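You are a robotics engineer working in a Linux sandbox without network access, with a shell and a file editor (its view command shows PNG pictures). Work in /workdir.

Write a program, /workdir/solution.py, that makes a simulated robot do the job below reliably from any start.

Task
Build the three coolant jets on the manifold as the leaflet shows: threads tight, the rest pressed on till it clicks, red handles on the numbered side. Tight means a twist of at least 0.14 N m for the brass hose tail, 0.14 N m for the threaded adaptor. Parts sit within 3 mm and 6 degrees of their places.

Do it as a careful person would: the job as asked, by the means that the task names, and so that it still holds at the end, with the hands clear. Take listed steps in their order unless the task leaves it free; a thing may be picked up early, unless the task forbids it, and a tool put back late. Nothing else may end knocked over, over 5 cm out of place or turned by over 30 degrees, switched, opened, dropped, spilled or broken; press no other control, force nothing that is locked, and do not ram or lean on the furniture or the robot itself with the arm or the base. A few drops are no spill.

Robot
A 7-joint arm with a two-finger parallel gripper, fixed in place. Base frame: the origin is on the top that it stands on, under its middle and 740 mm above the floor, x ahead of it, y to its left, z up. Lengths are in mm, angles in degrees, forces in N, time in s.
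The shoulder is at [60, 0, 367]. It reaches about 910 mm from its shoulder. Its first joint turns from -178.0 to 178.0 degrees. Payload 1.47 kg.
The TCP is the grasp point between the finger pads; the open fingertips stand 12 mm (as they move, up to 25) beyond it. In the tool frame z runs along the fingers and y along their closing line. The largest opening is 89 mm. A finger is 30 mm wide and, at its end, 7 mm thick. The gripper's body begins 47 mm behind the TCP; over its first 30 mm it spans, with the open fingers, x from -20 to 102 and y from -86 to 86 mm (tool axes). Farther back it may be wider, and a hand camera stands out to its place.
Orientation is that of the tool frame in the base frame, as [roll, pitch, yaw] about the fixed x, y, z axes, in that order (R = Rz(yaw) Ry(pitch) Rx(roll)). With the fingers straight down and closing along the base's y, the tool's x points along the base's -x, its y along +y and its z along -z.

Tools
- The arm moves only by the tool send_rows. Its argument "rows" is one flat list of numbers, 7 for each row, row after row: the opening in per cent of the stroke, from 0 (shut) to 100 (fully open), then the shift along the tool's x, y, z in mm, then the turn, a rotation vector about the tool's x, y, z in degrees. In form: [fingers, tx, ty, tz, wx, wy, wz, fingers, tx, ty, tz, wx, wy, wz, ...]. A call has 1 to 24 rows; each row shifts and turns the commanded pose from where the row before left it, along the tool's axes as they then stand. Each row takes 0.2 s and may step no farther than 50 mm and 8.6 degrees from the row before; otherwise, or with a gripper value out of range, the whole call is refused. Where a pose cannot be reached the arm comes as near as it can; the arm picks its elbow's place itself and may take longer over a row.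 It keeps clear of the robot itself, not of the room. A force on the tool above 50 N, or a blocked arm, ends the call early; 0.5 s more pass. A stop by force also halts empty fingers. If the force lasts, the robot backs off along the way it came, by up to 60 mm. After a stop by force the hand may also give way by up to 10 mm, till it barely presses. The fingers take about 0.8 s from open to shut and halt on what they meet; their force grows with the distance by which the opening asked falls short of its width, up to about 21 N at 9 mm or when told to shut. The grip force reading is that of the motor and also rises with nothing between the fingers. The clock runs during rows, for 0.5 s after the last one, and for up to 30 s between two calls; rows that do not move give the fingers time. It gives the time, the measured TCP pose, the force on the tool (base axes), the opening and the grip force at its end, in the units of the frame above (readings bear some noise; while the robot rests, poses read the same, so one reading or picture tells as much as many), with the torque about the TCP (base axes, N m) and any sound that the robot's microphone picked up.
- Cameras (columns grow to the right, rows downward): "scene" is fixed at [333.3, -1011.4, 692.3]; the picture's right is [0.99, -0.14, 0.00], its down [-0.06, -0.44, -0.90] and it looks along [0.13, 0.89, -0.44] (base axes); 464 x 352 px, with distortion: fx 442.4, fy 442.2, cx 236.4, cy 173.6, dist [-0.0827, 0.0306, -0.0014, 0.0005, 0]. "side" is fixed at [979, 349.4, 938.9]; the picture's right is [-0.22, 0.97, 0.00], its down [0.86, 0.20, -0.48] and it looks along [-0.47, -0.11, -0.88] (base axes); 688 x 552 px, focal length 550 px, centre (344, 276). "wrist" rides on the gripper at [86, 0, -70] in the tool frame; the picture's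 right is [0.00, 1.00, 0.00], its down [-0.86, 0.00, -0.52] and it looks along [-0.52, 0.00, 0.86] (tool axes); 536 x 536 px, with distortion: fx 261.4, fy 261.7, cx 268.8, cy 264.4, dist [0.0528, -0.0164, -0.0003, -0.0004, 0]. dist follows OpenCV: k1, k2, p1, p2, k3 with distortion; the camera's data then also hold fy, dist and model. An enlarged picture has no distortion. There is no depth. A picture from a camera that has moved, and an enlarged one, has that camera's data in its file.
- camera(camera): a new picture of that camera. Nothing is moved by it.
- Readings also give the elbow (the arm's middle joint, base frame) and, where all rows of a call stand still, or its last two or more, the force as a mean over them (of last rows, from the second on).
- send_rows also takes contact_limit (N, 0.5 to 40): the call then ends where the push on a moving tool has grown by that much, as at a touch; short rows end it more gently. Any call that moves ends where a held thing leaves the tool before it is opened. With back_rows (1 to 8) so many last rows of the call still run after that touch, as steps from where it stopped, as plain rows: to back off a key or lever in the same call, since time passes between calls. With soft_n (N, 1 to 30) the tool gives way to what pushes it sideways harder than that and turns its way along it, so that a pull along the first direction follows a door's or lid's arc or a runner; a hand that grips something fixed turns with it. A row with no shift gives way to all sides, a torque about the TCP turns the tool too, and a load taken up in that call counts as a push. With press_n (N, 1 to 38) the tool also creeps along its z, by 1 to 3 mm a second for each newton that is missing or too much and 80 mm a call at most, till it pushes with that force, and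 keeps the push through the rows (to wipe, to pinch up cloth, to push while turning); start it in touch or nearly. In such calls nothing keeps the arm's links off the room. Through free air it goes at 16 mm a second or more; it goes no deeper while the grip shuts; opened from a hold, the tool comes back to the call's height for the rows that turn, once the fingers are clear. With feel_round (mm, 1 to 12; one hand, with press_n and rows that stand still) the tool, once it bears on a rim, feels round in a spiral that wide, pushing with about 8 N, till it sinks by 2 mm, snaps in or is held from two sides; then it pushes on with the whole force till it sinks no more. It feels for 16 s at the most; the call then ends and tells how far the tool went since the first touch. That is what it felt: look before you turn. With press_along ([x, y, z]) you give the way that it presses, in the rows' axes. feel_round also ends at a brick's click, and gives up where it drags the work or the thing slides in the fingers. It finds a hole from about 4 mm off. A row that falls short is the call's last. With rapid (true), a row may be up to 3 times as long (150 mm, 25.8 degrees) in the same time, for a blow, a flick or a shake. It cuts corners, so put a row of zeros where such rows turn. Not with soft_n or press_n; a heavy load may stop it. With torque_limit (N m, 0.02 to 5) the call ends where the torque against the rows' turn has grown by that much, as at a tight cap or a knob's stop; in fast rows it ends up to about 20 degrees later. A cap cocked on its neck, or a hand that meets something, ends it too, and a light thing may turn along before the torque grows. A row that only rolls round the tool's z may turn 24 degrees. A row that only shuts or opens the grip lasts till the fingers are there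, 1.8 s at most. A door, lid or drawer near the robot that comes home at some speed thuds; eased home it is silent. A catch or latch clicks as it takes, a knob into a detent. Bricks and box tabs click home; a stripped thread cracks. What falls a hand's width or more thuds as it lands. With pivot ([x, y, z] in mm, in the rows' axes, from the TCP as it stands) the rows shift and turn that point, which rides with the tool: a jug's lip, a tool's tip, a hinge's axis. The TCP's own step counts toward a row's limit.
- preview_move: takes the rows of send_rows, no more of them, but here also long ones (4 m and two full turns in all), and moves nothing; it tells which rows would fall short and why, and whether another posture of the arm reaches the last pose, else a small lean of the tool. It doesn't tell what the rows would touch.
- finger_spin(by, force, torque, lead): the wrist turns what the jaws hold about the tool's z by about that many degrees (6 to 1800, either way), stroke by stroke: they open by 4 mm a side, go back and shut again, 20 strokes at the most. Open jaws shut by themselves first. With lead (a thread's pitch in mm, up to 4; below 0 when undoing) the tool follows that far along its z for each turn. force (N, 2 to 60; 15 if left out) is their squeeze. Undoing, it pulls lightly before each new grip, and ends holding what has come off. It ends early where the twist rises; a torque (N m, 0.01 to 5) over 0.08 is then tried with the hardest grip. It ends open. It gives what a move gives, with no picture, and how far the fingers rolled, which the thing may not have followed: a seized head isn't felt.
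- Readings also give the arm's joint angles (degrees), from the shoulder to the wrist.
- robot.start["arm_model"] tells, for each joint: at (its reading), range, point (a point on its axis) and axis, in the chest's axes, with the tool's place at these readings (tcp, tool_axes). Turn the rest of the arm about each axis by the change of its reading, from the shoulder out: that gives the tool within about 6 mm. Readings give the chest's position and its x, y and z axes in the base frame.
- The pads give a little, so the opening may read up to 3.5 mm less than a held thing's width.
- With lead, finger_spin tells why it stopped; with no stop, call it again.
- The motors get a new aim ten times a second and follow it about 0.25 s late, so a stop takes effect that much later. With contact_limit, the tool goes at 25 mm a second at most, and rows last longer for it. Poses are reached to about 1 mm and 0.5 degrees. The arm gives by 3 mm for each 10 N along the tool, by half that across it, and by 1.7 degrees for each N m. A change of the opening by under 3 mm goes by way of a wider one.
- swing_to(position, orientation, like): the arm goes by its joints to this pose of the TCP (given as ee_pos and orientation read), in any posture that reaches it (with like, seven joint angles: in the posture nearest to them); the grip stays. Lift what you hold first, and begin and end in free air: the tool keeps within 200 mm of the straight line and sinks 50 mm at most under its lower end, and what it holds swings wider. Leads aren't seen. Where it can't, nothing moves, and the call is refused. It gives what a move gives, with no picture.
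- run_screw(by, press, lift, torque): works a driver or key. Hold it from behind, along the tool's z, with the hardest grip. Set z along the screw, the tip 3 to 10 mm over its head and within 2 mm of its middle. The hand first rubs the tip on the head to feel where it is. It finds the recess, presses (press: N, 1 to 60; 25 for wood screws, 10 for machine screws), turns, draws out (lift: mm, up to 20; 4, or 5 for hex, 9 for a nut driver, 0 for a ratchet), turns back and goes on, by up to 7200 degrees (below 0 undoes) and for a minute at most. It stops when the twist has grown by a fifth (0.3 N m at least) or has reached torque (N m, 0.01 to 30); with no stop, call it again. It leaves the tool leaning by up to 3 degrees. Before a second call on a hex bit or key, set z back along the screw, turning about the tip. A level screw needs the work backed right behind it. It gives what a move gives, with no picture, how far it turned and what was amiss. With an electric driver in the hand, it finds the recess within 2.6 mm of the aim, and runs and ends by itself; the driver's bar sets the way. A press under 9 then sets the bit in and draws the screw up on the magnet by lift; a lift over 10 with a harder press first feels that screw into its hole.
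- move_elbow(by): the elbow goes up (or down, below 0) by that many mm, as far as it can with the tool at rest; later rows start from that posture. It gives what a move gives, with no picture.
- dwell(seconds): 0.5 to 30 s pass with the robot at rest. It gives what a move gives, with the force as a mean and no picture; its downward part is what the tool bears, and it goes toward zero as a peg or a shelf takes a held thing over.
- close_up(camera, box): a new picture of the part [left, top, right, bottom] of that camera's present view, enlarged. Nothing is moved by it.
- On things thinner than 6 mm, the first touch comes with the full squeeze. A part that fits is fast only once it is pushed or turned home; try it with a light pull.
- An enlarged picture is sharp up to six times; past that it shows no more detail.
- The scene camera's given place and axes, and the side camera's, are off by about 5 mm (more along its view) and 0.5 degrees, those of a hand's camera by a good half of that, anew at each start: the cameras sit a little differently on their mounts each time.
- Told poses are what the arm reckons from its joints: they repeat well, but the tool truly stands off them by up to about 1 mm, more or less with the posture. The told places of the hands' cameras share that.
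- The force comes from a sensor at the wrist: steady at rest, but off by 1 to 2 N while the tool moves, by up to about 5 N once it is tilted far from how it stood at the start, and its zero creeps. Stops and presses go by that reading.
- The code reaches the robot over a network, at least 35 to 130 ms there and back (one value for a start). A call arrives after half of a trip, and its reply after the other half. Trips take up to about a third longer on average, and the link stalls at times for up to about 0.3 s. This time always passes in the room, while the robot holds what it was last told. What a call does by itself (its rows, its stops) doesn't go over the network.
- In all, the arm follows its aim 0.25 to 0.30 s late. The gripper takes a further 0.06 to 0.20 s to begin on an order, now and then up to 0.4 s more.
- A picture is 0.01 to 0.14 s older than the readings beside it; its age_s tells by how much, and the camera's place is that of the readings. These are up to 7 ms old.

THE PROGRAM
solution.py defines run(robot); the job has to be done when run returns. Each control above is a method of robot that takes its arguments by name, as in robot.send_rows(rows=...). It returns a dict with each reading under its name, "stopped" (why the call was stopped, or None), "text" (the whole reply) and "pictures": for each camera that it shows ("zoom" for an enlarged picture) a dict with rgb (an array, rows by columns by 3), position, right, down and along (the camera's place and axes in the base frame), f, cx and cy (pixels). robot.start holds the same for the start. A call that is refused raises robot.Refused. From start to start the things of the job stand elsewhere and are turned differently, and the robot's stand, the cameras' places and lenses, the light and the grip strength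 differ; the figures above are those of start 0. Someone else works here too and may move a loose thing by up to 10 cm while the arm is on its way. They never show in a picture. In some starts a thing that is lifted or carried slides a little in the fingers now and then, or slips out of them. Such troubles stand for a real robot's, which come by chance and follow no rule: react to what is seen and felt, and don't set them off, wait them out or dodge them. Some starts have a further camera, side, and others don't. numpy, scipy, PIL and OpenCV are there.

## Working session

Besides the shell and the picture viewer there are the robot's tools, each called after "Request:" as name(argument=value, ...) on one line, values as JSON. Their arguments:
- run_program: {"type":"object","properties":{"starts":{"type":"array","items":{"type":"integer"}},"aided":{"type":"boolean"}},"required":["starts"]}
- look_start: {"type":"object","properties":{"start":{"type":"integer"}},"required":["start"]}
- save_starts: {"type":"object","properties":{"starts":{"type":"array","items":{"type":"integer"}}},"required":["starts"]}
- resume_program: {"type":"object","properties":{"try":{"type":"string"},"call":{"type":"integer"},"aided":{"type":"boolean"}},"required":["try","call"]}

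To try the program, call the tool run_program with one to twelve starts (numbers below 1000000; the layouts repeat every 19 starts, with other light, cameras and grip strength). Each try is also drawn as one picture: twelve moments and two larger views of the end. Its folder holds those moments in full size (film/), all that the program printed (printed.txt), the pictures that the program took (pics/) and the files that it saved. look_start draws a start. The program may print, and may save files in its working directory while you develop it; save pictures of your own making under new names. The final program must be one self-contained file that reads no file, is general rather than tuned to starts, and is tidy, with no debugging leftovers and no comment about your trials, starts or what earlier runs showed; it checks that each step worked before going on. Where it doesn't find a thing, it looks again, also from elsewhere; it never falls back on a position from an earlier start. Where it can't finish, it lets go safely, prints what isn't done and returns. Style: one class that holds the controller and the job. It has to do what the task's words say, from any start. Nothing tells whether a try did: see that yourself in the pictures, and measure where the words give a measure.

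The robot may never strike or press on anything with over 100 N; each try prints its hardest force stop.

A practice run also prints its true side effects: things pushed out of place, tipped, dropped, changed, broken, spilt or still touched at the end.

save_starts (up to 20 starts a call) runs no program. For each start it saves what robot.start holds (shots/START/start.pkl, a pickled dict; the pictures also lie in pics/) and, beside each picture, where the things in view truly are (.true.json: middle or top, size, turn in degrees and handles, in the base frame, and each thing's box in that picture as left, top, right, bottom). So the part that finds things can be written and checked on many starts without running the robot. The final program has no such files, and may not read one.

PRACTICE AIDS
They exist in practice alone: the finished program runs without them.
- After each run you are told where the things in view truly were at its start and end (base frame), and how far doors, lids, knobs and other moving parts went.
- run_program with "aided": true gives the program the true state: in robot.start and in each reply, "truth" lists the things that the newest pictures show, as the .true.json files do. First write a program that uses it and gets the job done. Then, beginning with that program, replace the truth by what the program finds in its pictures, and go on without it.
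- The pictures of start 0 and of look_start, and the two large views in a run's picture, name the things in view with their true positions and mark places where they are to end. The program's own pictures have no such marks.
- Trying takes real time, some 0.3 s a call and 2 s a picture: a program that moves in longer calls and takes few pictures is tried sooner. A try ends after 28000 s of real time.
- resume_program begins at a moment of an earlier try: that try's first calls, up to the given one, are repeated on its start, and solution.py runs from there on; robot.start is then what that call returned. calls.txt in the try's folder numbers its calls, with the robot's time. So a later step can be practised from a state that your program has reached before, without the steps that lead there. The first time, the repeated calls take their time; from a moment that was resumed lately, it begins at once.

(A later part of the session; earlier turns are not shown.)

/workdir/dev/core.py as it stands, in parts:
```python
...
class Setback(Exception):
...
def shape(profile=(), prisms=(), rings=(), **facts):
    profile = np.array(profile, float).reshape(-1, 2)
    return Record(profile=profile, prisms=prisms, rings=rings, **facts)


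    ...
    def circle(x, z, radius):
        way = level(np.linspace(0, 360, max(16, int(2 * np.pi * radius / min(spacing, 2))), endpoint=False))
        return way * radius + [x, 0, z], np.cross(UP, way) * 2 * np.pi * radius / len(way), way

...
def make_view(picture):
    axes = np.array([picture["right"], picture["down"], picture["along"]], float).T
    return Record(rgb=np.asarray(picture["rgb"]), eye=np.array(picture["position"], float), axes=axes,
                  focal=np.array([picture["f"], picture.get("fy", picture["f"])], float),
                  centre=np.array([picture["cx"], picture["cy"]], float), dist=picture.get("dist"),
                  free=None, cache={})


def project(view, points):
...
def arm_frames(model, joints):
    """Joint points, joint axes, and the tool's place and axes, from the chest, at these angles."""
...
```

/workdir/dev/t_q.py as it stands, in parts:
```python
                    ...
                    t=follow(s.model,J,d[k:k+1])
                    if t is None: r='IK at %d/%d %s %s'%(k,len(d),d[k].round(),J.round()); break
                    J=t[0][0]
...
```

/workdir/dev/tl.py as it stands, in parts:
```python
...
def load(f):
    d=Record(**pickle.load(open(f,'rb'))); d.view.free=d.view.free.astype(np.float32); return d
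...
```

```bash
cd /workdir && cat dev/src/65_map.py dev/src/60_survey.py; cat runs/042_start0/solution.py
```

```text
    # Keeping track of the loose parts

    def on_manifold(self, place):
        """A place in the manifold's own frame."""
        return (place - self.manifold.foot) @ self.manifold.axes

    def ground(self, places, margin=0.0):
        """The height of what lies under places, with the manifold and the strip taken wider by a margin."""
        heights = np.zeros(np.shape(places)[:-1])
        for thing in filter(None, (self.manifold, self.strip)):
            own = (places - thing.foot) @ thing.axes
            for corners, _, high in thing.form.prisms:
                heights = np.maximum(heights, high * (abs(own[..., :2]) < corners.max(0) + margin).all(-1))
        return heights

    def rests(self, part):
        """Whether a part neither floats over what lies under it nor sinks into it."""
        points = points_of(part)
        borne = part.foot[None] if standing(part) else points
        return (borne[:, 2] - self.ground(borne, 3)).min() < 3 and (points[:, 2] - self.ground(points, -3)).min() > -3

    def identify(self, view, pixel, expected=None):
        """The part that shows at a pixel, standing or lying, if there is one; an expected shape may show faintly."""
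        place = on_plane(view, pixel, 24.0)
        forms = likely_shapes(view, pixel, scale_at(view, place))
        heights = np.unique(self.ground(place + level(np.arange(0, 360, 30)) * np.array([0, 9, 18])[:, None, None]))
        best = Record(form=PORT, score=0.0)
        for fitter, rise, sure in ((fit_standing, 24.0, 0.7), (fit_lying, 12.0, 1.0)):
            for form in forms:
                for z in heights:
                    fit = fitter(view, form, on_plane(view, pixel, z + rise) - UP * rise, 15)
                    if fit.score > best.score:
                        fit.score = judge(view, fit) * (1.0 if self.rests(fit) else 0.75)
                        best = max(best, fit, key=lambda each: each.score)
            if best.score > sure:
                break
        return best if best.score > (0.38 if best.form is expected else 0.5) and wholly_shown(view, best) else None

    def parts_in(self, view, known=()):
        """The loose parts that a view shows, other than the known ones."""
        plate = self.fixtures[0]
        known = [*known, *self.built]
        hidden = covered(view, [corners_of(body) for body in STAND + self.fixtures if body is not plate])
        for part in known:
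            hidden |= silhouette(view, part)
        scale = scale_at(view, on_plane(view, np.array(hidden.shape[::-1]) / 2, 20.0))
        hidden = widened(hidden | (view.free < 1), 2 * scale)
        parts = []
        for pixel in busy_spots(view, scale, hidden):
            along, across, _ = self.on_manifold(on_plane(view, pixel, 24.0))
            if hidden[int(pixel[1]), int(pixel[0])] > 1 or abs(along) > 560 or not -240 < across < 400:
                continue
            part = self.identify(view, pixel)
            if part and apart(part, parts + known):
                parts.append(part)
                hidden[widened(silhouette(view, part), 3 * scale) > 0] = 2
        return parts

    def sees(self, view, places):
        """Which places on the bench a view shows so well that a part there would be found."""
        around = np.array([[18, 0, 0], [-18, 0, 0], [0, 18, 0], [0, -18, 0], [0, 0, 52]])
        shown = in_sight(view, project(view, places[:, None] + around)).all(1) & overlooks(view, places + UP * 30)
        return shown & ~blocked(view.eye, places + UP * 12, self.screens)

    def notice(self, view):
        """Brings what is known of the loose parts up to date with a view."""
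        held = [self.in_world(self.held, view)] if self.held else []
        kept, confirmed = [], []
        for part in self.loose:
            if wholly_shown(view, part):
                fit = fit_standing(view, part.form, part.foot, 6) if standing(part) else None
                if fit is None or judge(view, fit) < 0.68 or not self.rests(fit):
                    fit = self.identify(view, project(view, middle_of(part)), part.form)
                if fit and apart(fit, confirmed + held + self.built):
                    confirmed.append(fit)
                    continue
            kept.append(part)
        cut_off = [part for part in kept if not wholly_shown(view, part)]
        found = confirmed + self.parts_in(view, confirmed + held + cut_off)
        for part in kept:
            if apart(part, found) and not self.sees(view, (middle_of(part) * [1, 1, 0])[None])[0]:
                found.append(part)
        self.loose = found

    def lacking(self):
        """The shapes of which fewer parts are known than the job needs."""
        known = self.loose + self.built + [self.held] * bool(self.held)
        return [form for form, ports in STEPS if sum(part.form is form for part in known) < len(ports)]

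    def search(self, near):
        """Looks over the bench, from a place outward, till no part is lacking or all has been seen twice."""
        cells = np.stack(np.meshgrid(np.arange(-500, 501, 25), np.arange(-200, 301, 25), 0), -1).reshape(-1, 3)
        cells = cells @ self.manifold.axes.T + self.manifold.foot
        column = cells[:, None] + UP * np.array([[20], [45], [70]])
        cells = cells[(distances(column, STAND + self.fixtures).min(1) > 10) & (self.radius(cells) < 900)]
        for half, distance, tilts in ((190, 400, (13, 0, 28, -15, -28, 45)), (130, 300, (-10, 30, 13, -28, 45))):
            unseen = cells
            while self.lacking() and len(unseen):
                crowd = (length(cells[:, None] - unseen) < half * 0.9).sum(1)
                target = cells[np.argmax(crowd * np.exp(-length(cells - near) / 500))]
                view = self.look(target + UP * 15, half, distance, tilts=tilts)
                left = unseen
                if view:
                    self.notice(view)
                    left = unseen[~self.sees(view, unseen)]
                if len(left) == len(unseen):
                    hard = unseen[length(unseen - target).argmin()]
                    view = self.look(hard + UP * 15, 100, 280, tilts=tilts)
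                    if view:
                        self.notice(view)
                    left = unseen[length(unseen - hard) > 70]
                unseen = left

    def footprint(self):
        """The edges of the area that what stands on the bench shows to be bench."""
        stood = [points_of(thing) for thing in (self.manifold, self.strip, self.leaflet, *self.loose) if thing]
        stood = np.vstack(stood + [corners_of(STAND[1])])
        return ConvexHull(stood[stood[:, 2] < 20, :2]).equations

    def survey(self):
        """Finds the fixed things and the parts; tells whether the manifold is among them."""
        for _ in range(3):
            try:
                if self.bounds or self.find_fixtures():
                    self.search(self.manifold.foot)
                    self.bench = self.footprint()
                    return True
            except Setback as setback:
                print(f"Looking again, as {setback.args[0]}.")
        return False
    # Finding the manifold and the fixed things

    def find_manifold(self):
        bars = [bar for picture in self.robot.start["pictures"].values()
                for bar in green_bars(make_view(picture), self.shoulder)]
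        bars.sort(key=lambda bar: -bar[0])
        self.take_posture(np.clip(self.bearing(bars[0][1]), -75, 75) if bars else 0.0)
        for sideways in (0, 60, -60, 120, -120, None):
            for _, middle, yaw in bars[:4]:
                view = self.look(middle, 230, 480)
                if view is None:
                    continue
                poses = [(middle, turn(2, yaw + by)) for by in np.arange(-15, 15.1, 1.5)]
                fit = seek(view, MANIFOLD, poses, 90, spacing=6, grain=1.8)[0]
                fit = refine(view, MANIFOLD, fit.foot, fit.axes, np.eye(3), [UP], 4, (6, 4, 2.5, 1.5))
                if fit.score > 0.45:
                    return fit, view
            if sideways is not None:
                self.move(np.r_[self.pose[:3], self.bearing(self.tcp) + 180 + sideways, 10])
                bars = green_bars(self.snap(self.tcp * [1, 1, 0], 2000), self.shoulder)
        return None, None

    def calibrate(self, fit, views):
        """Fits the manifold's place and the error of the camera's mount to several views together."""
        def manifold(values):
            return np.r_[values[:2], 0], turn(2, values[2])

        def errors(values):
            foot, axes = manifold(values)
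            parts = [((project(self.aim(view, values[3:]), edges.points @ axes.T + foot) - found)
                      * edges.normals).sum(1) * np.sqrt(weights * len(weights)) / scale_at(view, foot)
                     for view, (edges, found, weights) in zip(views, observed)]
            return np.concatenate(parts + [values[3:] * [0.1, 0.1, 0.1, 2, 2, 2]])

        values = np.r_[fit.foot[:2], heading(fit.axes[:, 0]), self.mount_error]
        foot, axes = manifold(values)
        fits = []
        for view in views:
            rough = seek(view, MANIFOLD, [(foot, axes)], 14, spacing=4, grain=1.2)[0]
            fits.append(refine(view, MANIFOLD, rough.foot, axes, np.eye(3), [UP], 4, (4, 3, 2, 1.2)))
        for reach in (1.5, 1.2, 1.0):
            observed = []
            for view, each in zip(views, fits):
                edges = contour(view, MANIFOLD, each.foot, each.axes, 4)
                observed.append((edges, *nearest_edges(view, edges, 1.0, 1.5 + reach * scale_at(view, foot))))
            values = least_squares(errors, values, loss="soft_l1", f_scale=0.4).x
            errors(values)
            foot, axes = manifold(values)
            fits = [Record(form=MANIFOLD, foot=foot, axes=axes)] * len(views)
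        self.mount_error = values[3:]
        return fits[0]

    @staticmethod
    def lettering(view, manifold, side):
        """How strongly the block's long face on this side (1 or -1) shows dark signs under the ports."""
        along, z = np.meshgrid(np.arange(-14, 14, 0.5), np.arange(13, 31, 0.5))
        contrasts = []
        for x, _, _ in MANIFOLD.rings:
            face = np.dstack([along + x, np.full(z.shape, side * 18.7), z])
            pixels = project(view, face @ manifold.axes.T + manifold.foot)
            if in_sight(view, pixels).all():
                patch = cv2.GaussianBlur(sample(tone(view.rgb).mean(2), pixels), (0, 0), 1)
                contrasts.append(np.median(patch) - np.percentile(patch, 3))
        return np.median(contrasts) if contrasts else 0.0

    def find_leaflet(self):
        """Finds the leaflet, and bars the room behind it and beyond the work for the hand and the arm."""
        foot, axes = self.manifold.foot, self.manifold.axes
        poses = [(foot + axes[:, 1] * 190, axes @ turn(2, by) @ turn(0, LEAFLET.lean)) for by in range(-24, 25, 2)]
        for sideways in (0, 25, -25):
            yaws = heading(axes[:, 1]) + sideways + np.array([0, 20, -20, 40, -40])
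            view = self.look(foot + axes @ [0, 230, 80], 330, 480, yaws, (0, 10, -15), 28)
            if view is None:
                continue
            fit = seek(view, LEAFLET, poses, 130, spacing=8, grain=2.5)[0]
            fit = refine(view, LEAFLET, fit.foot, fit.axes, np.eye(3)[:2], [UP], 6, (12, 8, 5, 3))
            if fit.score > 0.4:
                self.leaflet = fit
                self.fixtures.append(solid(fit.foot + fit.axes @ [0, 150, -70], (215, 156, 72), fit.axes))
                depth = (fit.foot - foot) @ axes[:, 1] + 200
                break
        else:
            depth = 150
        along = (self.shoulder - foot) @ axes[:, 0]
        self.bounds = [solid(foot + axes @ [0, depth + 200, 0], (2000, 200, 2000), axes)]
        self.bounds += [solid(foot + axes[:, 0] * side * (max(590, side * along + 250) + 200), (200, 2000, 2000), axes)
                        for side in (1, -1)]

    def find_fixtures(self):
        """Finds the manifold, its numbered side, and the strip and the leaflet beside it."""
        fit, first = self.find_manifold()
        if fit is None:
            return False
        close = {}
        for side, end in ((1, 1), (1, -1), (-1, -1), (-1, 1)):
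            yaws = heading(fit.axes[:, 0]) + side * 90 + np.array([0, 20, -20, 40, -40, 60, -60])
            middle = fit.foot * [1, 1, 0] + fit.axes[:, 0] * end * 85 + UP * 25
            close[side, end] = self.look(middle, 90, 200, yaws, (0, -10, 10, 25), 29)
        close = {place: view for place, view in close.items() if view}
        if len(close) < 2:
            return False
        manifold = self.calibrate(fit, [first, *close.values()])
        if sum(side * (self.lettering(view, manifold, -side) - 0.2) for (side, _), view in close.items()) < 0:
            manifold.axes = manifold.axes @ turn(2, 180)
        self.manifold = manifold
        self.fixtures = solids_of(manifold)
        poses = [(manifold.foot - manifold.axes[:, 1] * 100, manifold.axes @ turn(2, by)) for by in range(-12, 13, 2)]
        strip = seek(first, STRIP, poses, 60, spacing=5, grain=1.8)[0]
        strip = refine(first, STRIP, strip.foot, strip.axes, np.eye(3)[:2], [UP], 4, (5, 3, 2, 1.5))
        if strip.score > 0.4:
            self.strip = strip
            self.fixtures += solids_of(strip)
        self.ports = [Record(place=manifold.foot + manifold.axes @ [x, 0, z], parts=[]) for x, z, _ in MANIFOLD.rings]
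        self.find_leaflet()
        return True

import sys
sys.path.insert(0,'/workdir/dev')
from wrap import *
def run(robot):
    s=Dev(robot); out=[]
    for J in ([-75,0,0,100,0,0,0],[-75,10,0,130,0,-45,0],[-75,0,0,100,90,-45,0],[-30,0,0,100,0,0,0],[0,10,0,130,0,-45,0],[0,-10,0,100,0,60,0],[0,0,0,100,180*.9,-45,0]):
        try: s.swing(np.array(J,float))
        except Setback as e: log(e); continue
        pts,_,tcp,_=arm_frames(s.model,s.joints); pts=pts+s.model.chest
        for cam in ('scene','side'):
            lens=make_view(robot.start['pictures'][cam]); c=project(lens,(pts[5]*2+pts[3])/3); side=620*scale_at(lens,pts[5])
            H,W=lens.rgb.shape[:2]; side=min(side,H); x=np.clip(c[0]-side/2,0,W-side); y=np.clip(c[1]-side/2,0,H-side)
            r=robot.close_up(camera=cam,box=[int(x),int(y),int(x+side),int(y+side)])
            out.append((cam,s.joints,s.tcp,s.axes,r['pictures']['zoom']))
    pickle.dump((s.model,out),open('arm.pkl','wb'))
```

```bash
cd /workdir && cat dev/src/20_shapes.py; sed -n 1,70p dev/src/30_vision.py; cat dev/wrap.py dev/sol_dev.py
```

```text
# Shapes: a turned profile of (z, radius), prisms of (corners, z from, z to), rings of (x, z, radius)

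def ball(centre):
    return [(centre + z, np.sqrt(9.75 ** 2 - z * z)) for z in (-6.5, -4.6, -2.4, 0, 2, 3.8, 5.3)]


def socket(z):
    return [(z, 12.2), (z + 1.5, 12.75), (z + 9, 12.75), (z + 13, 11.3), (z + 17.7, 7.3)]


def oblong(half_x, half_y, y=0.0):
    return np.array([[half_x, y - half_y], [half_x, y + half_y], [-half_x, y + half_y], [-half_x, y - half_y]])


def shape(profile=(), prisms=(), rings=(), **facts):
    profile = np.array(profile, float).reshape(-1, 2)
    return Record(profile=profile, prisms=prisms, rings=rings, **facts)


def part_shape(name, colour, profile, bore, prisms=(), **facts):
    height, rim = profile[-1]
    return shape(profile, prisms, [(0, height, rim), (0, height, bore)], name=name, colour=colour,
                 height=height, **facts)


HEXAGON = level(30.0 + 60 * np.arange(6))[:, :2] * 12.5 / np.cos(np.pi / 6)
THREAD = [(0, 7.3), (1, 7.8), (10, 7.8)]
BARBS = [(21, 5.6), (25.9, 5.6), (26, 6.6), (33, 5.6), (33.1, 6.6), (40, 5.6), (40.1, 6.6), (46.6, 5.6)]

# A part's grip is the height of the fingertips over its foot, its lean one from which it rights itself.
TAIL = part_shape("brass hose tail", "yellow", THREAD + BARBS, 4.3, [(HEXAGON, 10, 21)],
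                  symmetry=60, grip=12, lean=8)
ADAPTOR = part_shape("threaded adaptor", "black", THREAD + [(21, 7.3)] + ball(31.2), 6, [(HEXAGON, 10, 21)],
                     symmetry=60, grip=12, lean=8)
VALVE = part_shape("coolant valve", "black",
                   socket(0)[:-1] + [(14, 11.4), (32.5, 11.4), (34.5, 9.8), (34.6, 7.3)] + ball(45.2), 6,
                   [(oblong(2.5, 3.6, -16.9), 14.5, 35.5)], symmetry=360, grip=16, lean=12)
GREY = part_shape("long grey hose piece", "grey", socket(0) + [(20.4, 8.5)] + socket(20.5) + ball(47.2), 6,
                  symmetry=0, grip=19, lean=12)
GREEN = part_shape("short green hose piece", "green", socket(0) + ball(26.7), 6, symmetry=0, grip=2, lean=24)
NOZZLE = part_shape("yellow nozzle", "yellow", socket(0) + [(38, 4.2)], 2.9, symmetry=0, grip=2, lean=30)
STEPS = [(TAIL, [0])] + [(form, [1, 2, 3]) for form in (ADAPTOR, VALVE, GREY, GREEN, NOZZLE)]

MANIFOLD = shape(prisms=[(oblong(159.5, 34.2), 0, PLATE_TOP), (oblong(129.5, 18.7), PLATE_TOP, BLOCK_TOP)],
                 rings=[(PORT_PITCH * (i - 1.5), BLOCK_TOP, 9.0) for i in range(4)])
PORT = shape(rings=[(0, 0, 9.0)])
STRIP = shape(prisms=[(oblong(112.5, 20), 0, STRIP_TOP)],
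              rings=[(57.5 * (i - 1.5), STRIP_TOP, 8.7) for i in range(4)])
LEAFLET = shape(prisms=[(oblong(210.5, 151, 151), -0.3, 0)], lean=60.0)


def threaded(form):
    return form.symmetry == 60


def inside(form, points):
    """Which points, in the shape's own frame, lie within it."""
    z = points[..., 2]
    hit = np.zeros(z.shape, bool)
    if len(form.profile):
        radius = np.interp(z, *form.profile.T, left=0, right=0)
        hit |= length(points[..., :2]) < radius - 0.15
    for corners, low, high in form.prisms:
        sides = unit(np.roll(corners, -1, 0) - corners)
        normals = np.c_[sides[:, 1], -sides[:, 0]]
        within = (points[..., :2] @ normals.T < (corners * normals).sum(1) - 0.15).all(-1)
        hit |= within & (z > low + 0.15) & (z < high - 0.15)
    return hit


def outline(form, eye, spacing):
    """Points and tangents of the edges that show from eye, all in the shape's own frame."""
    points, tangents = [], []

    def circle(x, z, radius):
        way = level(np.linspace(0, 360, max(16, int(2 * np.pi * radius / min(spacing, 2))), endpoint=False))
        return way * radius + [x, 0, z], np.cross(UP, way) * 2 * np.pi * radius / len(way), way

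    def line(a, b):
        count = max(1, int(round(length(b - a) / spacing)))
        points.append(a + np.outer((np.arange(count) + 0.5) / count, b - a))
        tangents.append(np.tile((b - a) / count, (count, 1)))

    for x, z, radius in form.rings:
        if eye[2] > z:
            rim, along, _ = circle(x, z, radius)
            points.append(rim)
            tangents.append(along)
    if len(form.profile):
        steps = np.diff(np.vstack([[0, 0], form.profile, [form.height, 0]]), axis=0)
        for i, (z, radius) in enumerate(form.profile):
            (dz0, dr0), (dz1, dr1) = steps[i], steps[i + 1]
            faint = np.hypot(dz0, dr0) < 1.05
            if dr0 * dz1 > dr1 * dz0 and not faint and not (dz1 == 0 and eye[2] > z):
                rim, along, way = circle(0, z, radius)
                below = ((way * dz0 - UP * dr0) * (eye - rim)).sum(1) > 0
                above = ((way * dz1 - UP * dr1) * (eye - rim)).sum(1) > 0
                keep = (below != above) | (below & above & (i == 0))
                points.append(rim[keep])
                tangents.append(along[keep])
            if dz1 > 0.5:
                cosine = (radius - dr1 / dz1 * (z - eye[2])) / max(length(eye[:2]), 1e-6)
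                for side in (1, -1) if abs(cosine) < 1 else ():
                    way = level(heading(eye) + side * np.degrees(np.arccos(cosine)))
                    line(way * radius + UP * z, way * (radius + dr1) + UP * (z + dz1))
    for corners, low, high in form.prisms:
        corners = np.c_[corners, np.zeros(len(corners))]
        following = np.roll(corners, -1, 0)
        facing = (np.cross(following - corners, UP) * (eye - corners)).sum(1) > 0
        for i, (a, b) in enumerate(zip(corners, following)):
            if facing[i] or eye[2] > high:
                line(a + UP * high, b + UP * high)
            if facing[i] or eye[2] < low:
                line(a + UP * low, b + UP * low)
            if facing[i] != facing[i - 1]:
                line(a + UP * low, a + UP * high)
    points, tangents = np.vstack(points), np.vstack(tangents)
    rays = points[:, None] + unit(eye - points)[:, None] * np.arange(0.8, 50, 1.5)[:, None]
    shown = ~inside(form, rays).any(1)
    return points[shown], tangents[shown]


# Pictures

def make_view(picture):
    axes = np.array([picture["right"], picture["down"], picture["along"]], float).T
    return Record(rgb=np.asarray(picture["rgb"]), eye=np.array(picture["position"], float), axes=axes,
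                  focal=np.array([picture["f"], picture.get("fy", picture["f"])], float),
                  centre=np.array([picture["cx"], picture["cy"]], float), dist=picture.get("dist"),
                  free=None, cache={})


def project(view, points):
    local = (points - view.eye) @ view.axes
    flat = local[..., :2] / np.maximum(local[..., 2:], 1e-3)
    if view.dist is not None:
        k1, k2, p1, p2 = view.dist[:4]
        x, y = np.moveaxis(np.clip(flat, -1.8, 1.8), -1, 0)
        r2 = x * x + y * y
        gain = 1 + k1 * r2 + k2 * r2 * r2
        flat = np.stack([x * gain + 2 * p1 * x * y + p2 * (r2 + 2 * x * x),
                         y * gain + 2 * p2 * x * y + p1 * (r2 + 2 * y * y)], -1)
    return np.clip(flat * view.focal + view.centre, -2e4, 2e4)


def on_plane(view, pixels, z):
    """Where these pixels of an undistorted view meet the level plane at height z."""
    flat = (np.asarray(pixels, float) - view.centre) / view.focal
    rays = np.concatenate([flat, np.ones_like(flat[..., :1])], -1) @ view.axes.T
    return view.eye + rays * ((z - view.eye[2]) / np.minimum(rays[..., 2:], -0.02))


def scale_at(view, point):
    """Pixels per mm."""
    return view.focal[0] / max((point - view.eye) @ view.axes[:, 2], 1.0)


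def sample(image, pixels):
    grid = pixels.astype(np.float32).reshape(len(pixels), -1, 2)
    values = cv2.remap(image, grid[..., 0], grid[..., 1], cv2.INTER_LINEAR)
    return values.reshape(pixels.shape[:-1] + image.shape[2:])


def in_sight(view, pixels):
    free = np.ones(view.rgb.shape[:2], np.float32) if view.free is None else view.free
    return sample(free, pixels) > 0.99


def tone(rgb):
    return np.log(rgb.astype(np.float32) + 12)


def greenness(rgb):
    tones = tone(rgb)
    return tones[..., 1] - 0.7 * tones[..., 0] - 0.3 * tones[..., 2]


def gradients(view, blur):
    """Colour gradients, and a field of doubled edge directions that saturates above the grain."""
    blur = float(np.clip(round(blur * 2) / 2, 0.7, 4))
    if blur not in view.cache:
        smooth = cv2.GaussianBlur(tone(view.rgb), (0, 0), blur)
        gx, gy = cv2.Sobel(smooth, -1, 1, 0), cv2.Sobel(smooth, -1, 0, 1)
        xx, yy, xy = (gx * gx).sum(2), (gy * gy).sum(2), (gx * gy).sum(2)
        floor = 8 * np.median(xx + yy) + 0.004 / blur ** 2
        field = np.dstack([xx - yy, 2 * xy]) / (xx + yy + floor)[..., None]
        if view.free is not None:
            field *= view.free[..., None]
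        view.cache[blur] = Record(gx=gx, gy=gy, floor=floor, field=field.astype(np.float32))
    return view.cache[blur]

import sys,pickle,time,os
sys.path.insert(0,'/workdir/dev')
import core
from core import *
LOG=open('log.txt','a')
def log(*a): print(*a,file=LOG,flush=True)
core.print=lambda *a: (log('>>>',*a),print(*a) if not str(a[0]).startswith('Trying') else None)
np.set_printoptions(precision=1,suppress=True,linewidth=200)
def slim(t): return None if t is None else Record(**{k:(v.name if k=='form' else v) for k,v in vars(t).items() if k not in('view','fit')})
def lean(ax): return round(float(np.degrees(np.arccos(min(1,ax[2,2])))),1)
T0=time.time()
FORMS={f.name:f for f in (TAIL,ADAPTOR,VALVE,GREY,GREEN,NOZZLE)}; FORMS.update(m=MANIFOLD,s=STRIP,l=LEAFLET)
class Dev(JetBuilder):
    nview=0; ncall=0; truth=None; verbose=False
    def call(s,control,**k):
        j0=s.joints; r=super().call(control,**k); s.ncall+=1
        if control in('finger_spin','swing_to'): log('   ',control,j0.round(),'->',s.joints.round(),s.state['elbow'],'t',s.state['time'])
        if r.get('truth') and r['pictures']: s.truth=r['truth']
        if control=='preview_move' and 'would fall short' in r['text']: log('   preview:',r['text'][:160].replace('\n','|'))
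        extra=[l[:120].replace('; the commanded pose is now the measured one','') for l in r['text'].split('\n') if l and not l.startswith(('time','ee_pos','orient','ft_','finger_gap','gripper_f','joint','elbow','chest','mean force','stops so far','force, mean','hardest press'))]
        st=[l for l in r['text'].split('\n') if l.startswith('stops so far')]
        if st and st!=getattr(s,'stops',None): s.stops=st; extra+=['STOP '+st[0]]
        extra=['TOUCH' if 'changed by as much' in l else l for l in extra]
        if 'ee_pos' in r and (extra or 'press_n' in k): log('   #%d'%s.ncall,control[:6],r.get('ee_pos'),r.get('ft_force'),r.get('finger_gap'),extra)
        return r
    def snap(s,target,half,fingers=True):
        v=super().snap(target,half,fingers); s.nview+=1; v.n=s.nview
        pickle.dump(dict(view=Record(**{**vars(v),'free':v.free.astype(np.uint8)}),truth=s.truth,target=target,half=half,manifold=s.manifold,call=s.ncall,mount=s.mount,error=s.mount_error,held=slim(s.held),gap=s.state['finger_gap'],loose=[slim(p) for p in s.loose],built=[[slim(p) for p in q.parts] for q in s.ports]),open('v%03d.pkl'%s.nview,'wb'))
        return v
    def err(s,p):
        if not s.truth: return ''
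        c=middle_of(p)-(p.axes[:,1]*3.5 if p.form is VALVE else 0)
        t=min((t for t in s.truth if t['name']==p.form.name),key=lambda t:length(t['centre']-c),default=None)
        return '' if t is None else 'err %s yaw %.0f/%s tilt %s/%s'%(c-t['centre'],heading(p.axes[:,0]),t['yaw'],lean(p.axes),t['tilt'])
    def find_fixtures(s):
        ok=super().find_fixtures(); m=s.manifold
        if ok: log('man',m.foot,heading(m.axes[:,0]).round(2),s.mount_error.round(2).tolist(),'strip',s.strip and round(s.strip.score,2),'leaflet',s.leaflet and round(s.leaflet.score,2)); pickle.dump((m,s.strip,s.leaflet,s.mount_error),open('fix.pkl','wb'))
        return ok
    def search(s,near):
        n=s.nview; super().search(near); log('search v%d..%d loose %d lacking %s'%(n+1,s.nview,len(s.loose),[f.name for f in s.lacking()]))
    def add(s,port,form):
        n=[p is port for p in s.ports].index(True); s.save()
        log('==',form.name,n,'#%d t=%.0f real=%.0f'%(s.ncall,s.state['time'],time.time()-T0)); return super().add(port,form)
    def approach(s,part,*a):
        g=super().approach(part,*a); s.last=(g,part); return g
    def pick(s,part):
        super().pick(part); g,p=s.last
        log(' pick v%d #%d'%(s.nview,s.ncall),p.foot,round(getattr(p,'score',0),2),s.err(p),'| pose',g.pose[3:],'gt',g.grip.tilt,'direct' if s.held.direct else 'RELAY','gap',s.held.width,'foot',s.held.foot)
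    def shove(s,part):
        a=middle_of(part); r=super().shove(part); log(' shove #%d'%s.ncall,s.on_manifold(a),'->',s.on_manifold(middle_of(part)),'pose',s.pose); return r
    def check_held(s,view):
        f=s.held.foot.copy(); sc=super().check_held(view)
        log(' held v%d %.2f'%(view.n,sc),'moved',s.held.foot-f,'J',s.joints.round().astype(int).tolist(),s.err(s.in_world(s.held,view))); return sc
    def put_down(s,**k):
        super().put_down(**k); log(' put #%d'%s.ncall,s.loose[-1].foot)
    def check_top(s,p,seat):
        r=super().check_top(p,seat)
        log(' top v%d #%d'%(s.nview,s.ncall),r and (p.foot-seat,s.err(p))); return r
    def tighten(s,part):
        t=s.state['time']; r=super().tighten(part); log('  tighten',r,part.turned,s.state['ft_torque'],'%.0fs'%(s.state['time']-t)); return r
    def nudge(s,shift):
        super().nudge(shift)
        if s.verbose: log('      n',shift,s.tcp,s.force,(np.array(s.state['ft_torque'])*100).round())
        s.peak=np.maximum(s.peak,[length(s.force[:2]-s.slack[:2]),s.force[2]-s.slack[2]]); s.steps+=1
    peak=np.zeros(2); slack=np.zeros(3); steps=0
    def push(s,home,hardest):
        s.peak=np.zeros(2); s.slack=s.force; s.steps=0; r=super().push(home,hardest); log('  push',r,s.steps,'peak',s.peak,'at',s.tcp-home,'left',s.force-s.slack); return r
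    def save(s):
        class P(pickle.Pickler):
            def persistent_id(_,o):
                if isinstance(o,Record):
                    if hasattr(o,'cache') and o is not s.lens: return 'view'
                    return next((k for k,f in FORMS.items() if f is o),None)
        d={k:v for k,v in vars(s).items() if k not in('robot','grips','skins','state','last')}
        P(open('ck%03d.pkl'%s.ncall,'wb')).dump(d)
def resumed(robot,run,call):
    class U(pickle.Unpickler):
        def persistent_load(_,k): return FORMS.get(k)
    s=Dev.__new__(Dev); vars(s).update(U(open('/workdir/runs/%s/ck%03d.pkl'%(run,call),'rb')).load())
    s.clicks=s.pops=0; s.failed=[]; s.misses=0; s.robot=robot; s.state=robot.start; s.skins={}; s.grips={f.name:grips_of(f) for f,_ in STEPS}
    if 'ee_pos' not in s.state: s.call('dwell',seconds=.5)
    return s
def go_on(s):
    for k,(form,numbers) in enumerate(STEPS):
        for n in numbers:
            if len(s.ports[n].parts)<max(k,1) and not s.add(s.ports[n],form): log('FAILED'); return
import sys
sys.path.insert(0,'/workdir/dev')
from wrap import *
def run(robot):
    s=Dev(robot); t=time.time()
    s.run()
    log('real',time.time()-t,'sim',s.state['time'])
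```

```bash
cd /workdir/dev && cat > ov.py <<'E'
import sys,pickle
sys.path.insert(0,'/workdir/dev')
from core import *
model,out=pickle.load(open('/workdir/runs/042_start0/arm.pkl','rb'))
print(model.at,model.points.round(),model.axes.round(2),model.tcp,sep='\n')
ims=[]
for k,(cam,j,tcp,axes,pic) in enumerate(out):
    v=make_view(pic); im=v.rgb.copy()
    pts,lines,t,tool=arm_frames(model,j); pts=pts+model.chest; t=t+model.chest
    print(k,cam,j,im.shape,(t-tcp).round(1))
    for i in range(3,7):
        px=project(v,pts[i]+lines[i]*np.arange(-100,101,20)[:,None])
        col=[(255,0,0),(0,200,0),(0,0,255),(255,0,255)][i-3]
        for q,p in enumerate(px): cv2.circle(im,tuple(int(x) for x in p),4 if q==5 else 2,col,-1)
        cv2.putText(im,'+%d'%(i+1),tuple(int(x) for x in px[-1]),0,.5,col,1)
    cv2.putText(im,'%d %s %s'%(k,cam,j.round().astype(int).tolist()),(5,15),0,.5,(255,255,0),1)
    ims.append(cv2.resize(im,(640,640)))
for n in range(0,len(ims),6):
    g=ims[n:n+6]; g+=[np.zeros_like(ims[0])]*(6-len(g))
    cv2.imwrite('/workdir/dev/ov%d.png'%(n//6),np.vstack([np.hstack(g[:3]),np.hstack(g[3:])])[...,::-1])
E
python ov.py
```

```text
[-97.54 -52.59  64.53 122.56  45.82  87.73 132.05]
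[[ 60.   0.   0.]
 [ 60.   0.   0.]
 [ 90. 231. 178.]
 [136. 211. 196.]
 [408.  -8. 236.]
 [408.  -8. 236.]
 [459. -64. 140.]]
[[ 0.    0.    1.  ]
 [ 0.99 -0.13  0.  ]
 [ 0.1   0.79  0.61]
 [ 0.5   0.49 -0.72]
 [ 0.67 -0.74 -0.04]
 [ 0.74  0.67 -0.  ]
 [-0.   -0.   -1.  ]]
[458.6 -64.2 -10.2]
0 scene [-77.4   0.    2.4 100.    0.5  -0.1  -0.5] (354, 464, 3) [-0.3 -0.  -0.2]
1 side [-77.4   0.    2.4 100.    0.5  -0.1  -0.5] (552, 688, 3) [-0.3 -0.  -0.2]
2 scene [-7.48e+01  1.00e+01 -2.00e-01  1.30e+02  0.00e+00 -4.51e+01 -1.00e-01] (354, 464, 3) [-0.2  0.2  0.8]
3 side [-7.48e+01  1.00e+01 -2.00e-01  1.30e+02  0.00e+00 -4.51e+01 -1.00e-01] (552, 688, 3) [-0.2  0.2  0.8]
4 scene [-69.5  -0.1  -5.6 100.   90.1 -44.9  -0.2] (354, 464, 3) [-0.6  0.   0. ]
5 side [-69.5  -0.1  -5.6 100.   90.1 -44.9  -0.2] (552, 688, 3) [-0.6  0.   0. ]
6 scene [-40.9   0.   10.9  99.9   0.1   0.2   0. ] (354, 464, 3) [-0.5 -0.2  0.4]
7 side [-40.9   0.   10.9  99.9   0.1   0.2   0. ] (552, 688, 3) [-0.5 -0.2  0.4]
8 scene [ -0.3  10.2   0.7 130.    0.8 -45.3  -0.7] (354, 464, 3) [-0.3  0.1  0.1]
9 side [ -0.3  10.2   0.7 130.    0.8 -45.3  -0.7] (552, 688, 3) [-0.3  0.1  0.1]
10 scene [  3.7 -10.1  -3.3 100.   -0.7  59.9   0.7] (354, 464, 3) [0.1 0.2 0.7]
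11 side [  3.7 -10.1  -3.3 100.   -0.7  59.9   0.7] (552, 688, 3) [0.1 0.2 0.7]
12 scene [ 4.200e+00 -1.000e-01 -4.300e+00  1.001e+02  1.620e+02 -4.510e+01
  0.000e+00] (354, 464, 3) [-0.4 -0.5  0.3]
13 side [ 4.200e+00 -1.000e-01 -4.300e+00  1.001e+02  1.620e+02 -4.510e+01
  0.000e+00] (552, 688, 3) [-0.4 -0.5  0.3]
```

View /workdir/dev/ov0.png

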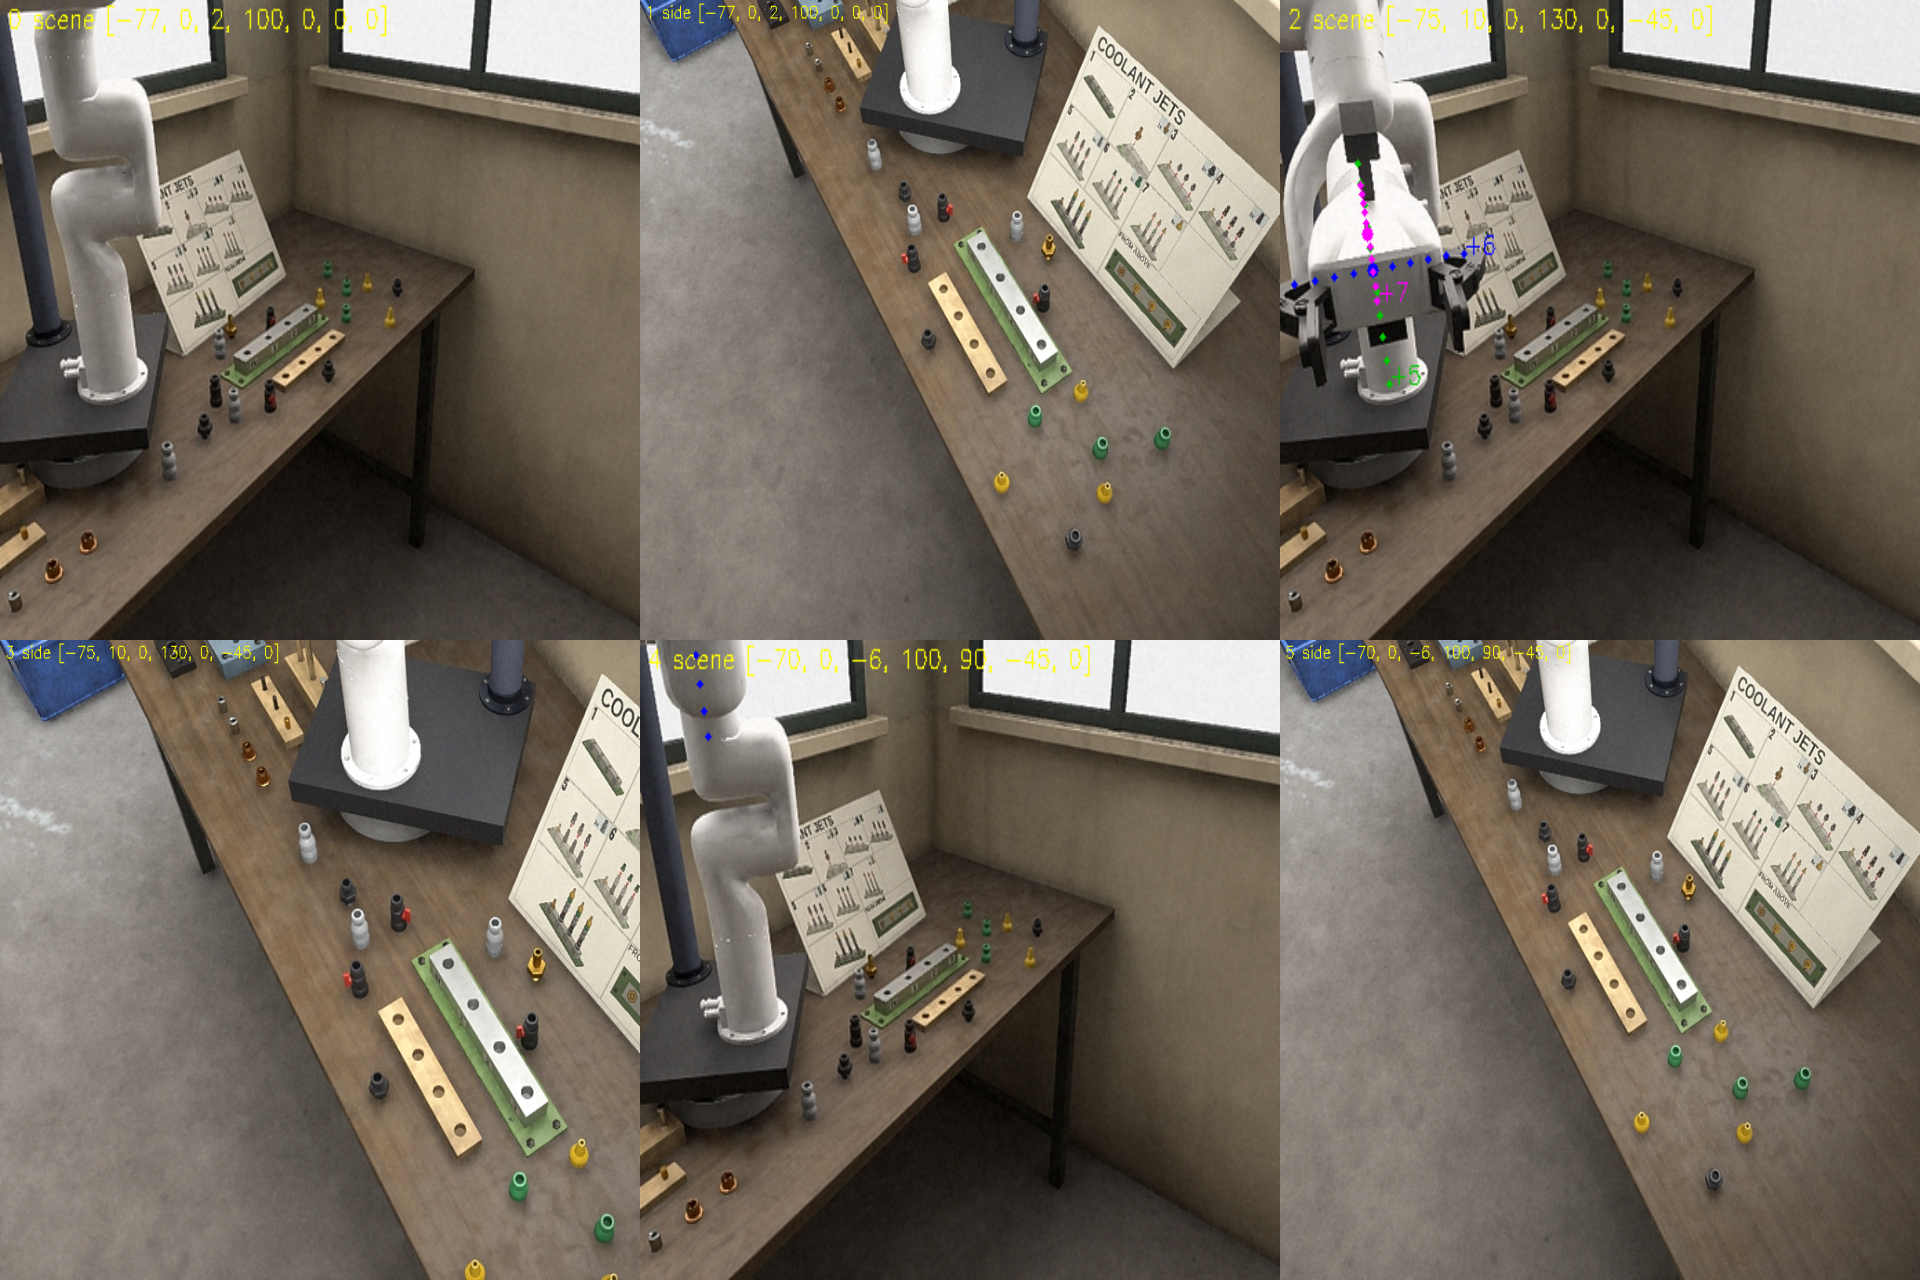

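View /workdir/dev/ov1.png

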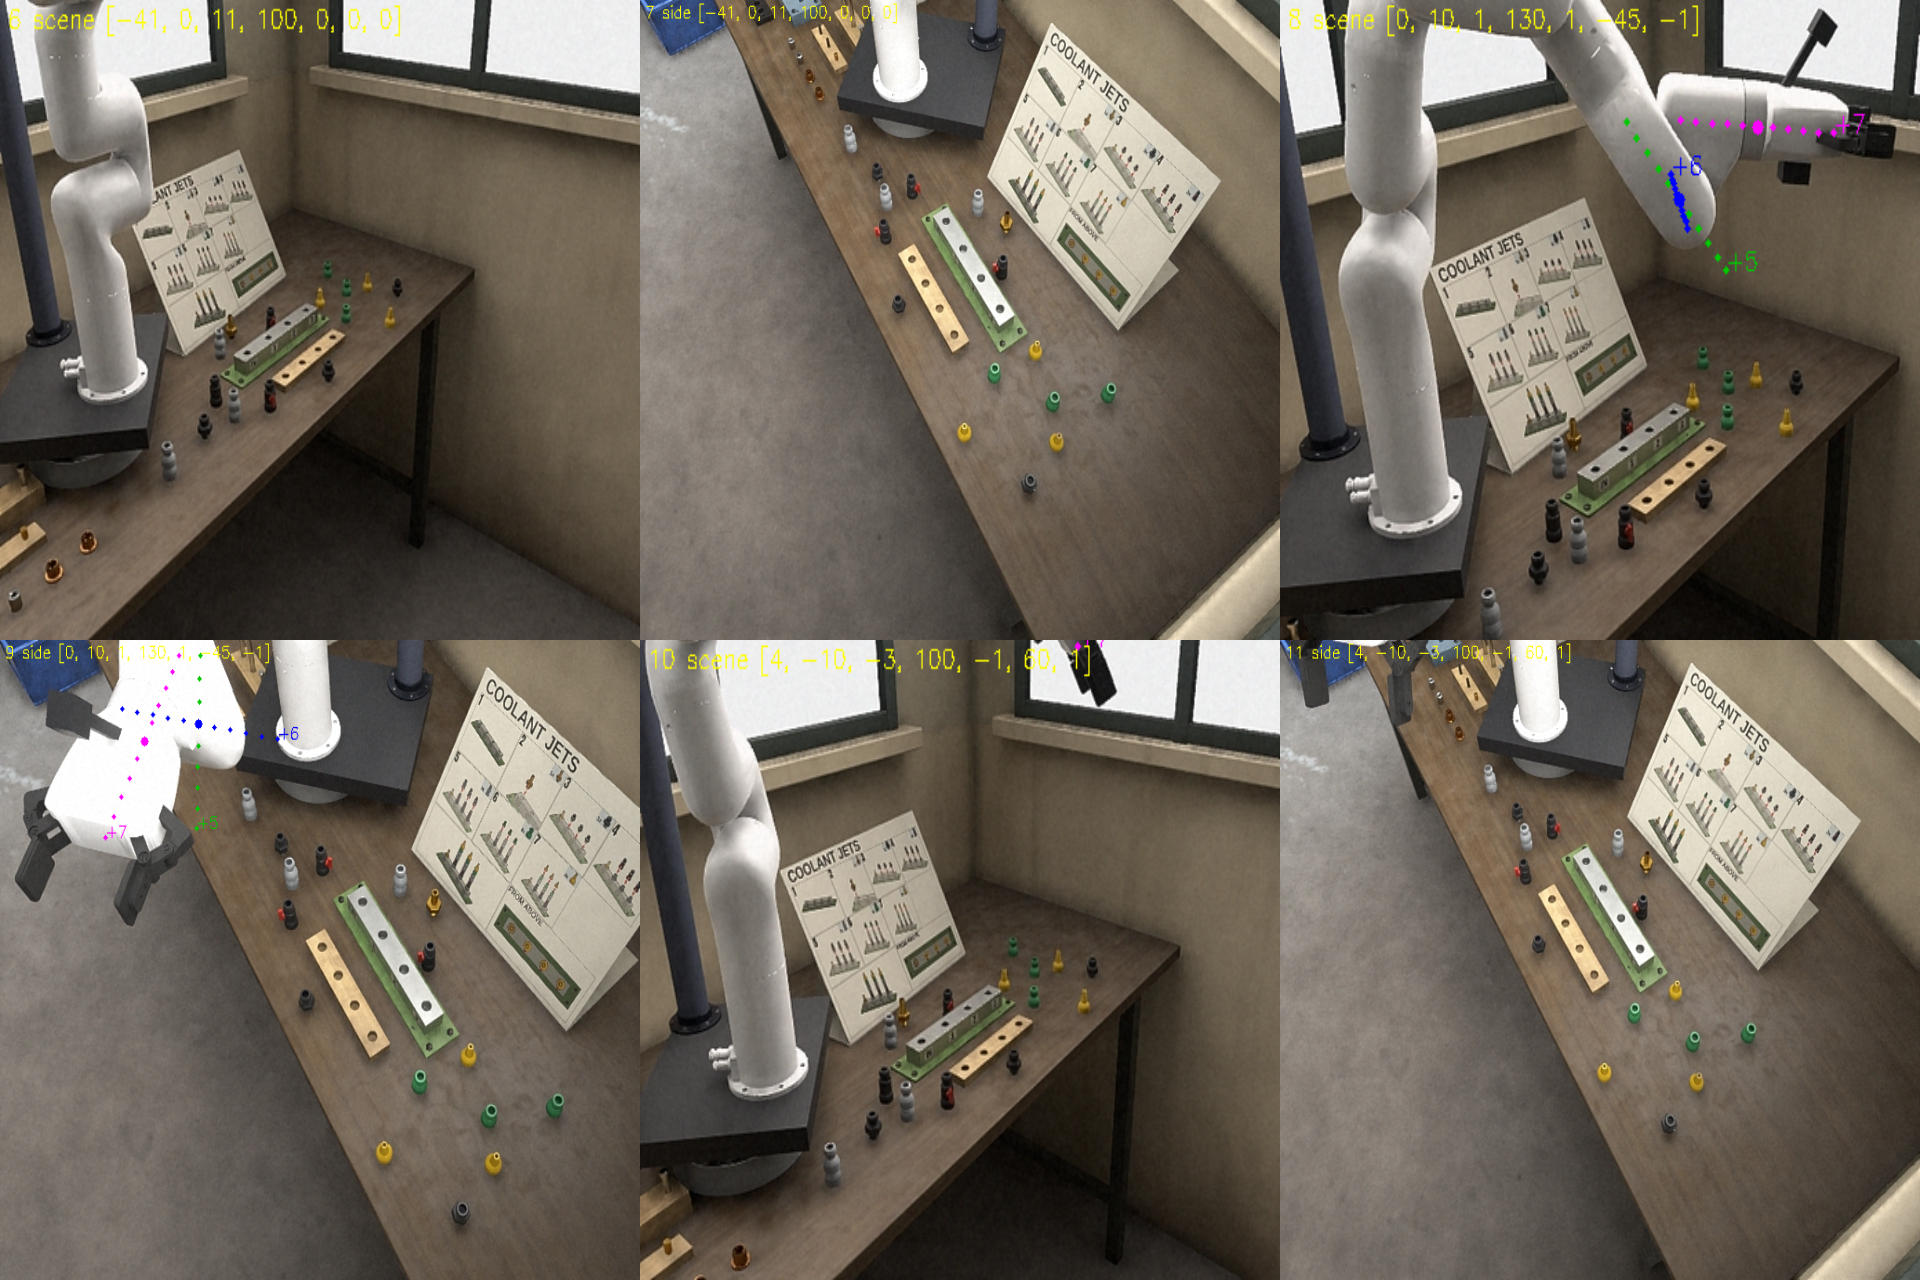

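```bash
cd /workdir/dev && cat > ov2.py <<'E'
import sys,pickle
sys.path.insert(0,'/workdir/dev')
from core import *
model,out=pickle.load(open('/workdir/runs/042_start0/arm.pkl','rb'))
ims=[]
for k,box in ((2,(0,0,200,260)),(9,(0,0,300,300)),(8,(150,0,464,200))):
    cam,j,tcp,axes,pic=out[k]
    v=make_view(pic); x0,y0,x1,y1=box; S=min(640/(x1-x0),800/(y1-y0))
    im=cv2.resize(v.rgb[y0:y1,x0:x1],None,fx=S,fy=S,interpolation=cv2.INTER_CUBIC)
    pts,lines,t,tool=arm_frames(model,j); pts=pts+model.chest
    for back in (0,60,120,180,240):
        px=(project(v,pts[5]-lines[4]*back+lines[5]*np.arange(-120,61,20)[:,None])-[x0,y0]+.5)*S
        for q,p in enumerate(px): cv2.circle(im,tuple(int(x) for x in p),4 if q==6 else 2,[(255,0,0),(0,160,0),(0,0,255),(255,0,255),(255,128,0)][back//60],-1)
    c=np.zeros((800,640,3),np.uint8); c[:im.shape[0],:im.shape[1]]=im[:800,:640]; ims.append(c)
cv2.imwrite('ov0.png',np.hstack(ims)[...,::-1])
E
python ov2.py
```

```text
(no output)
```

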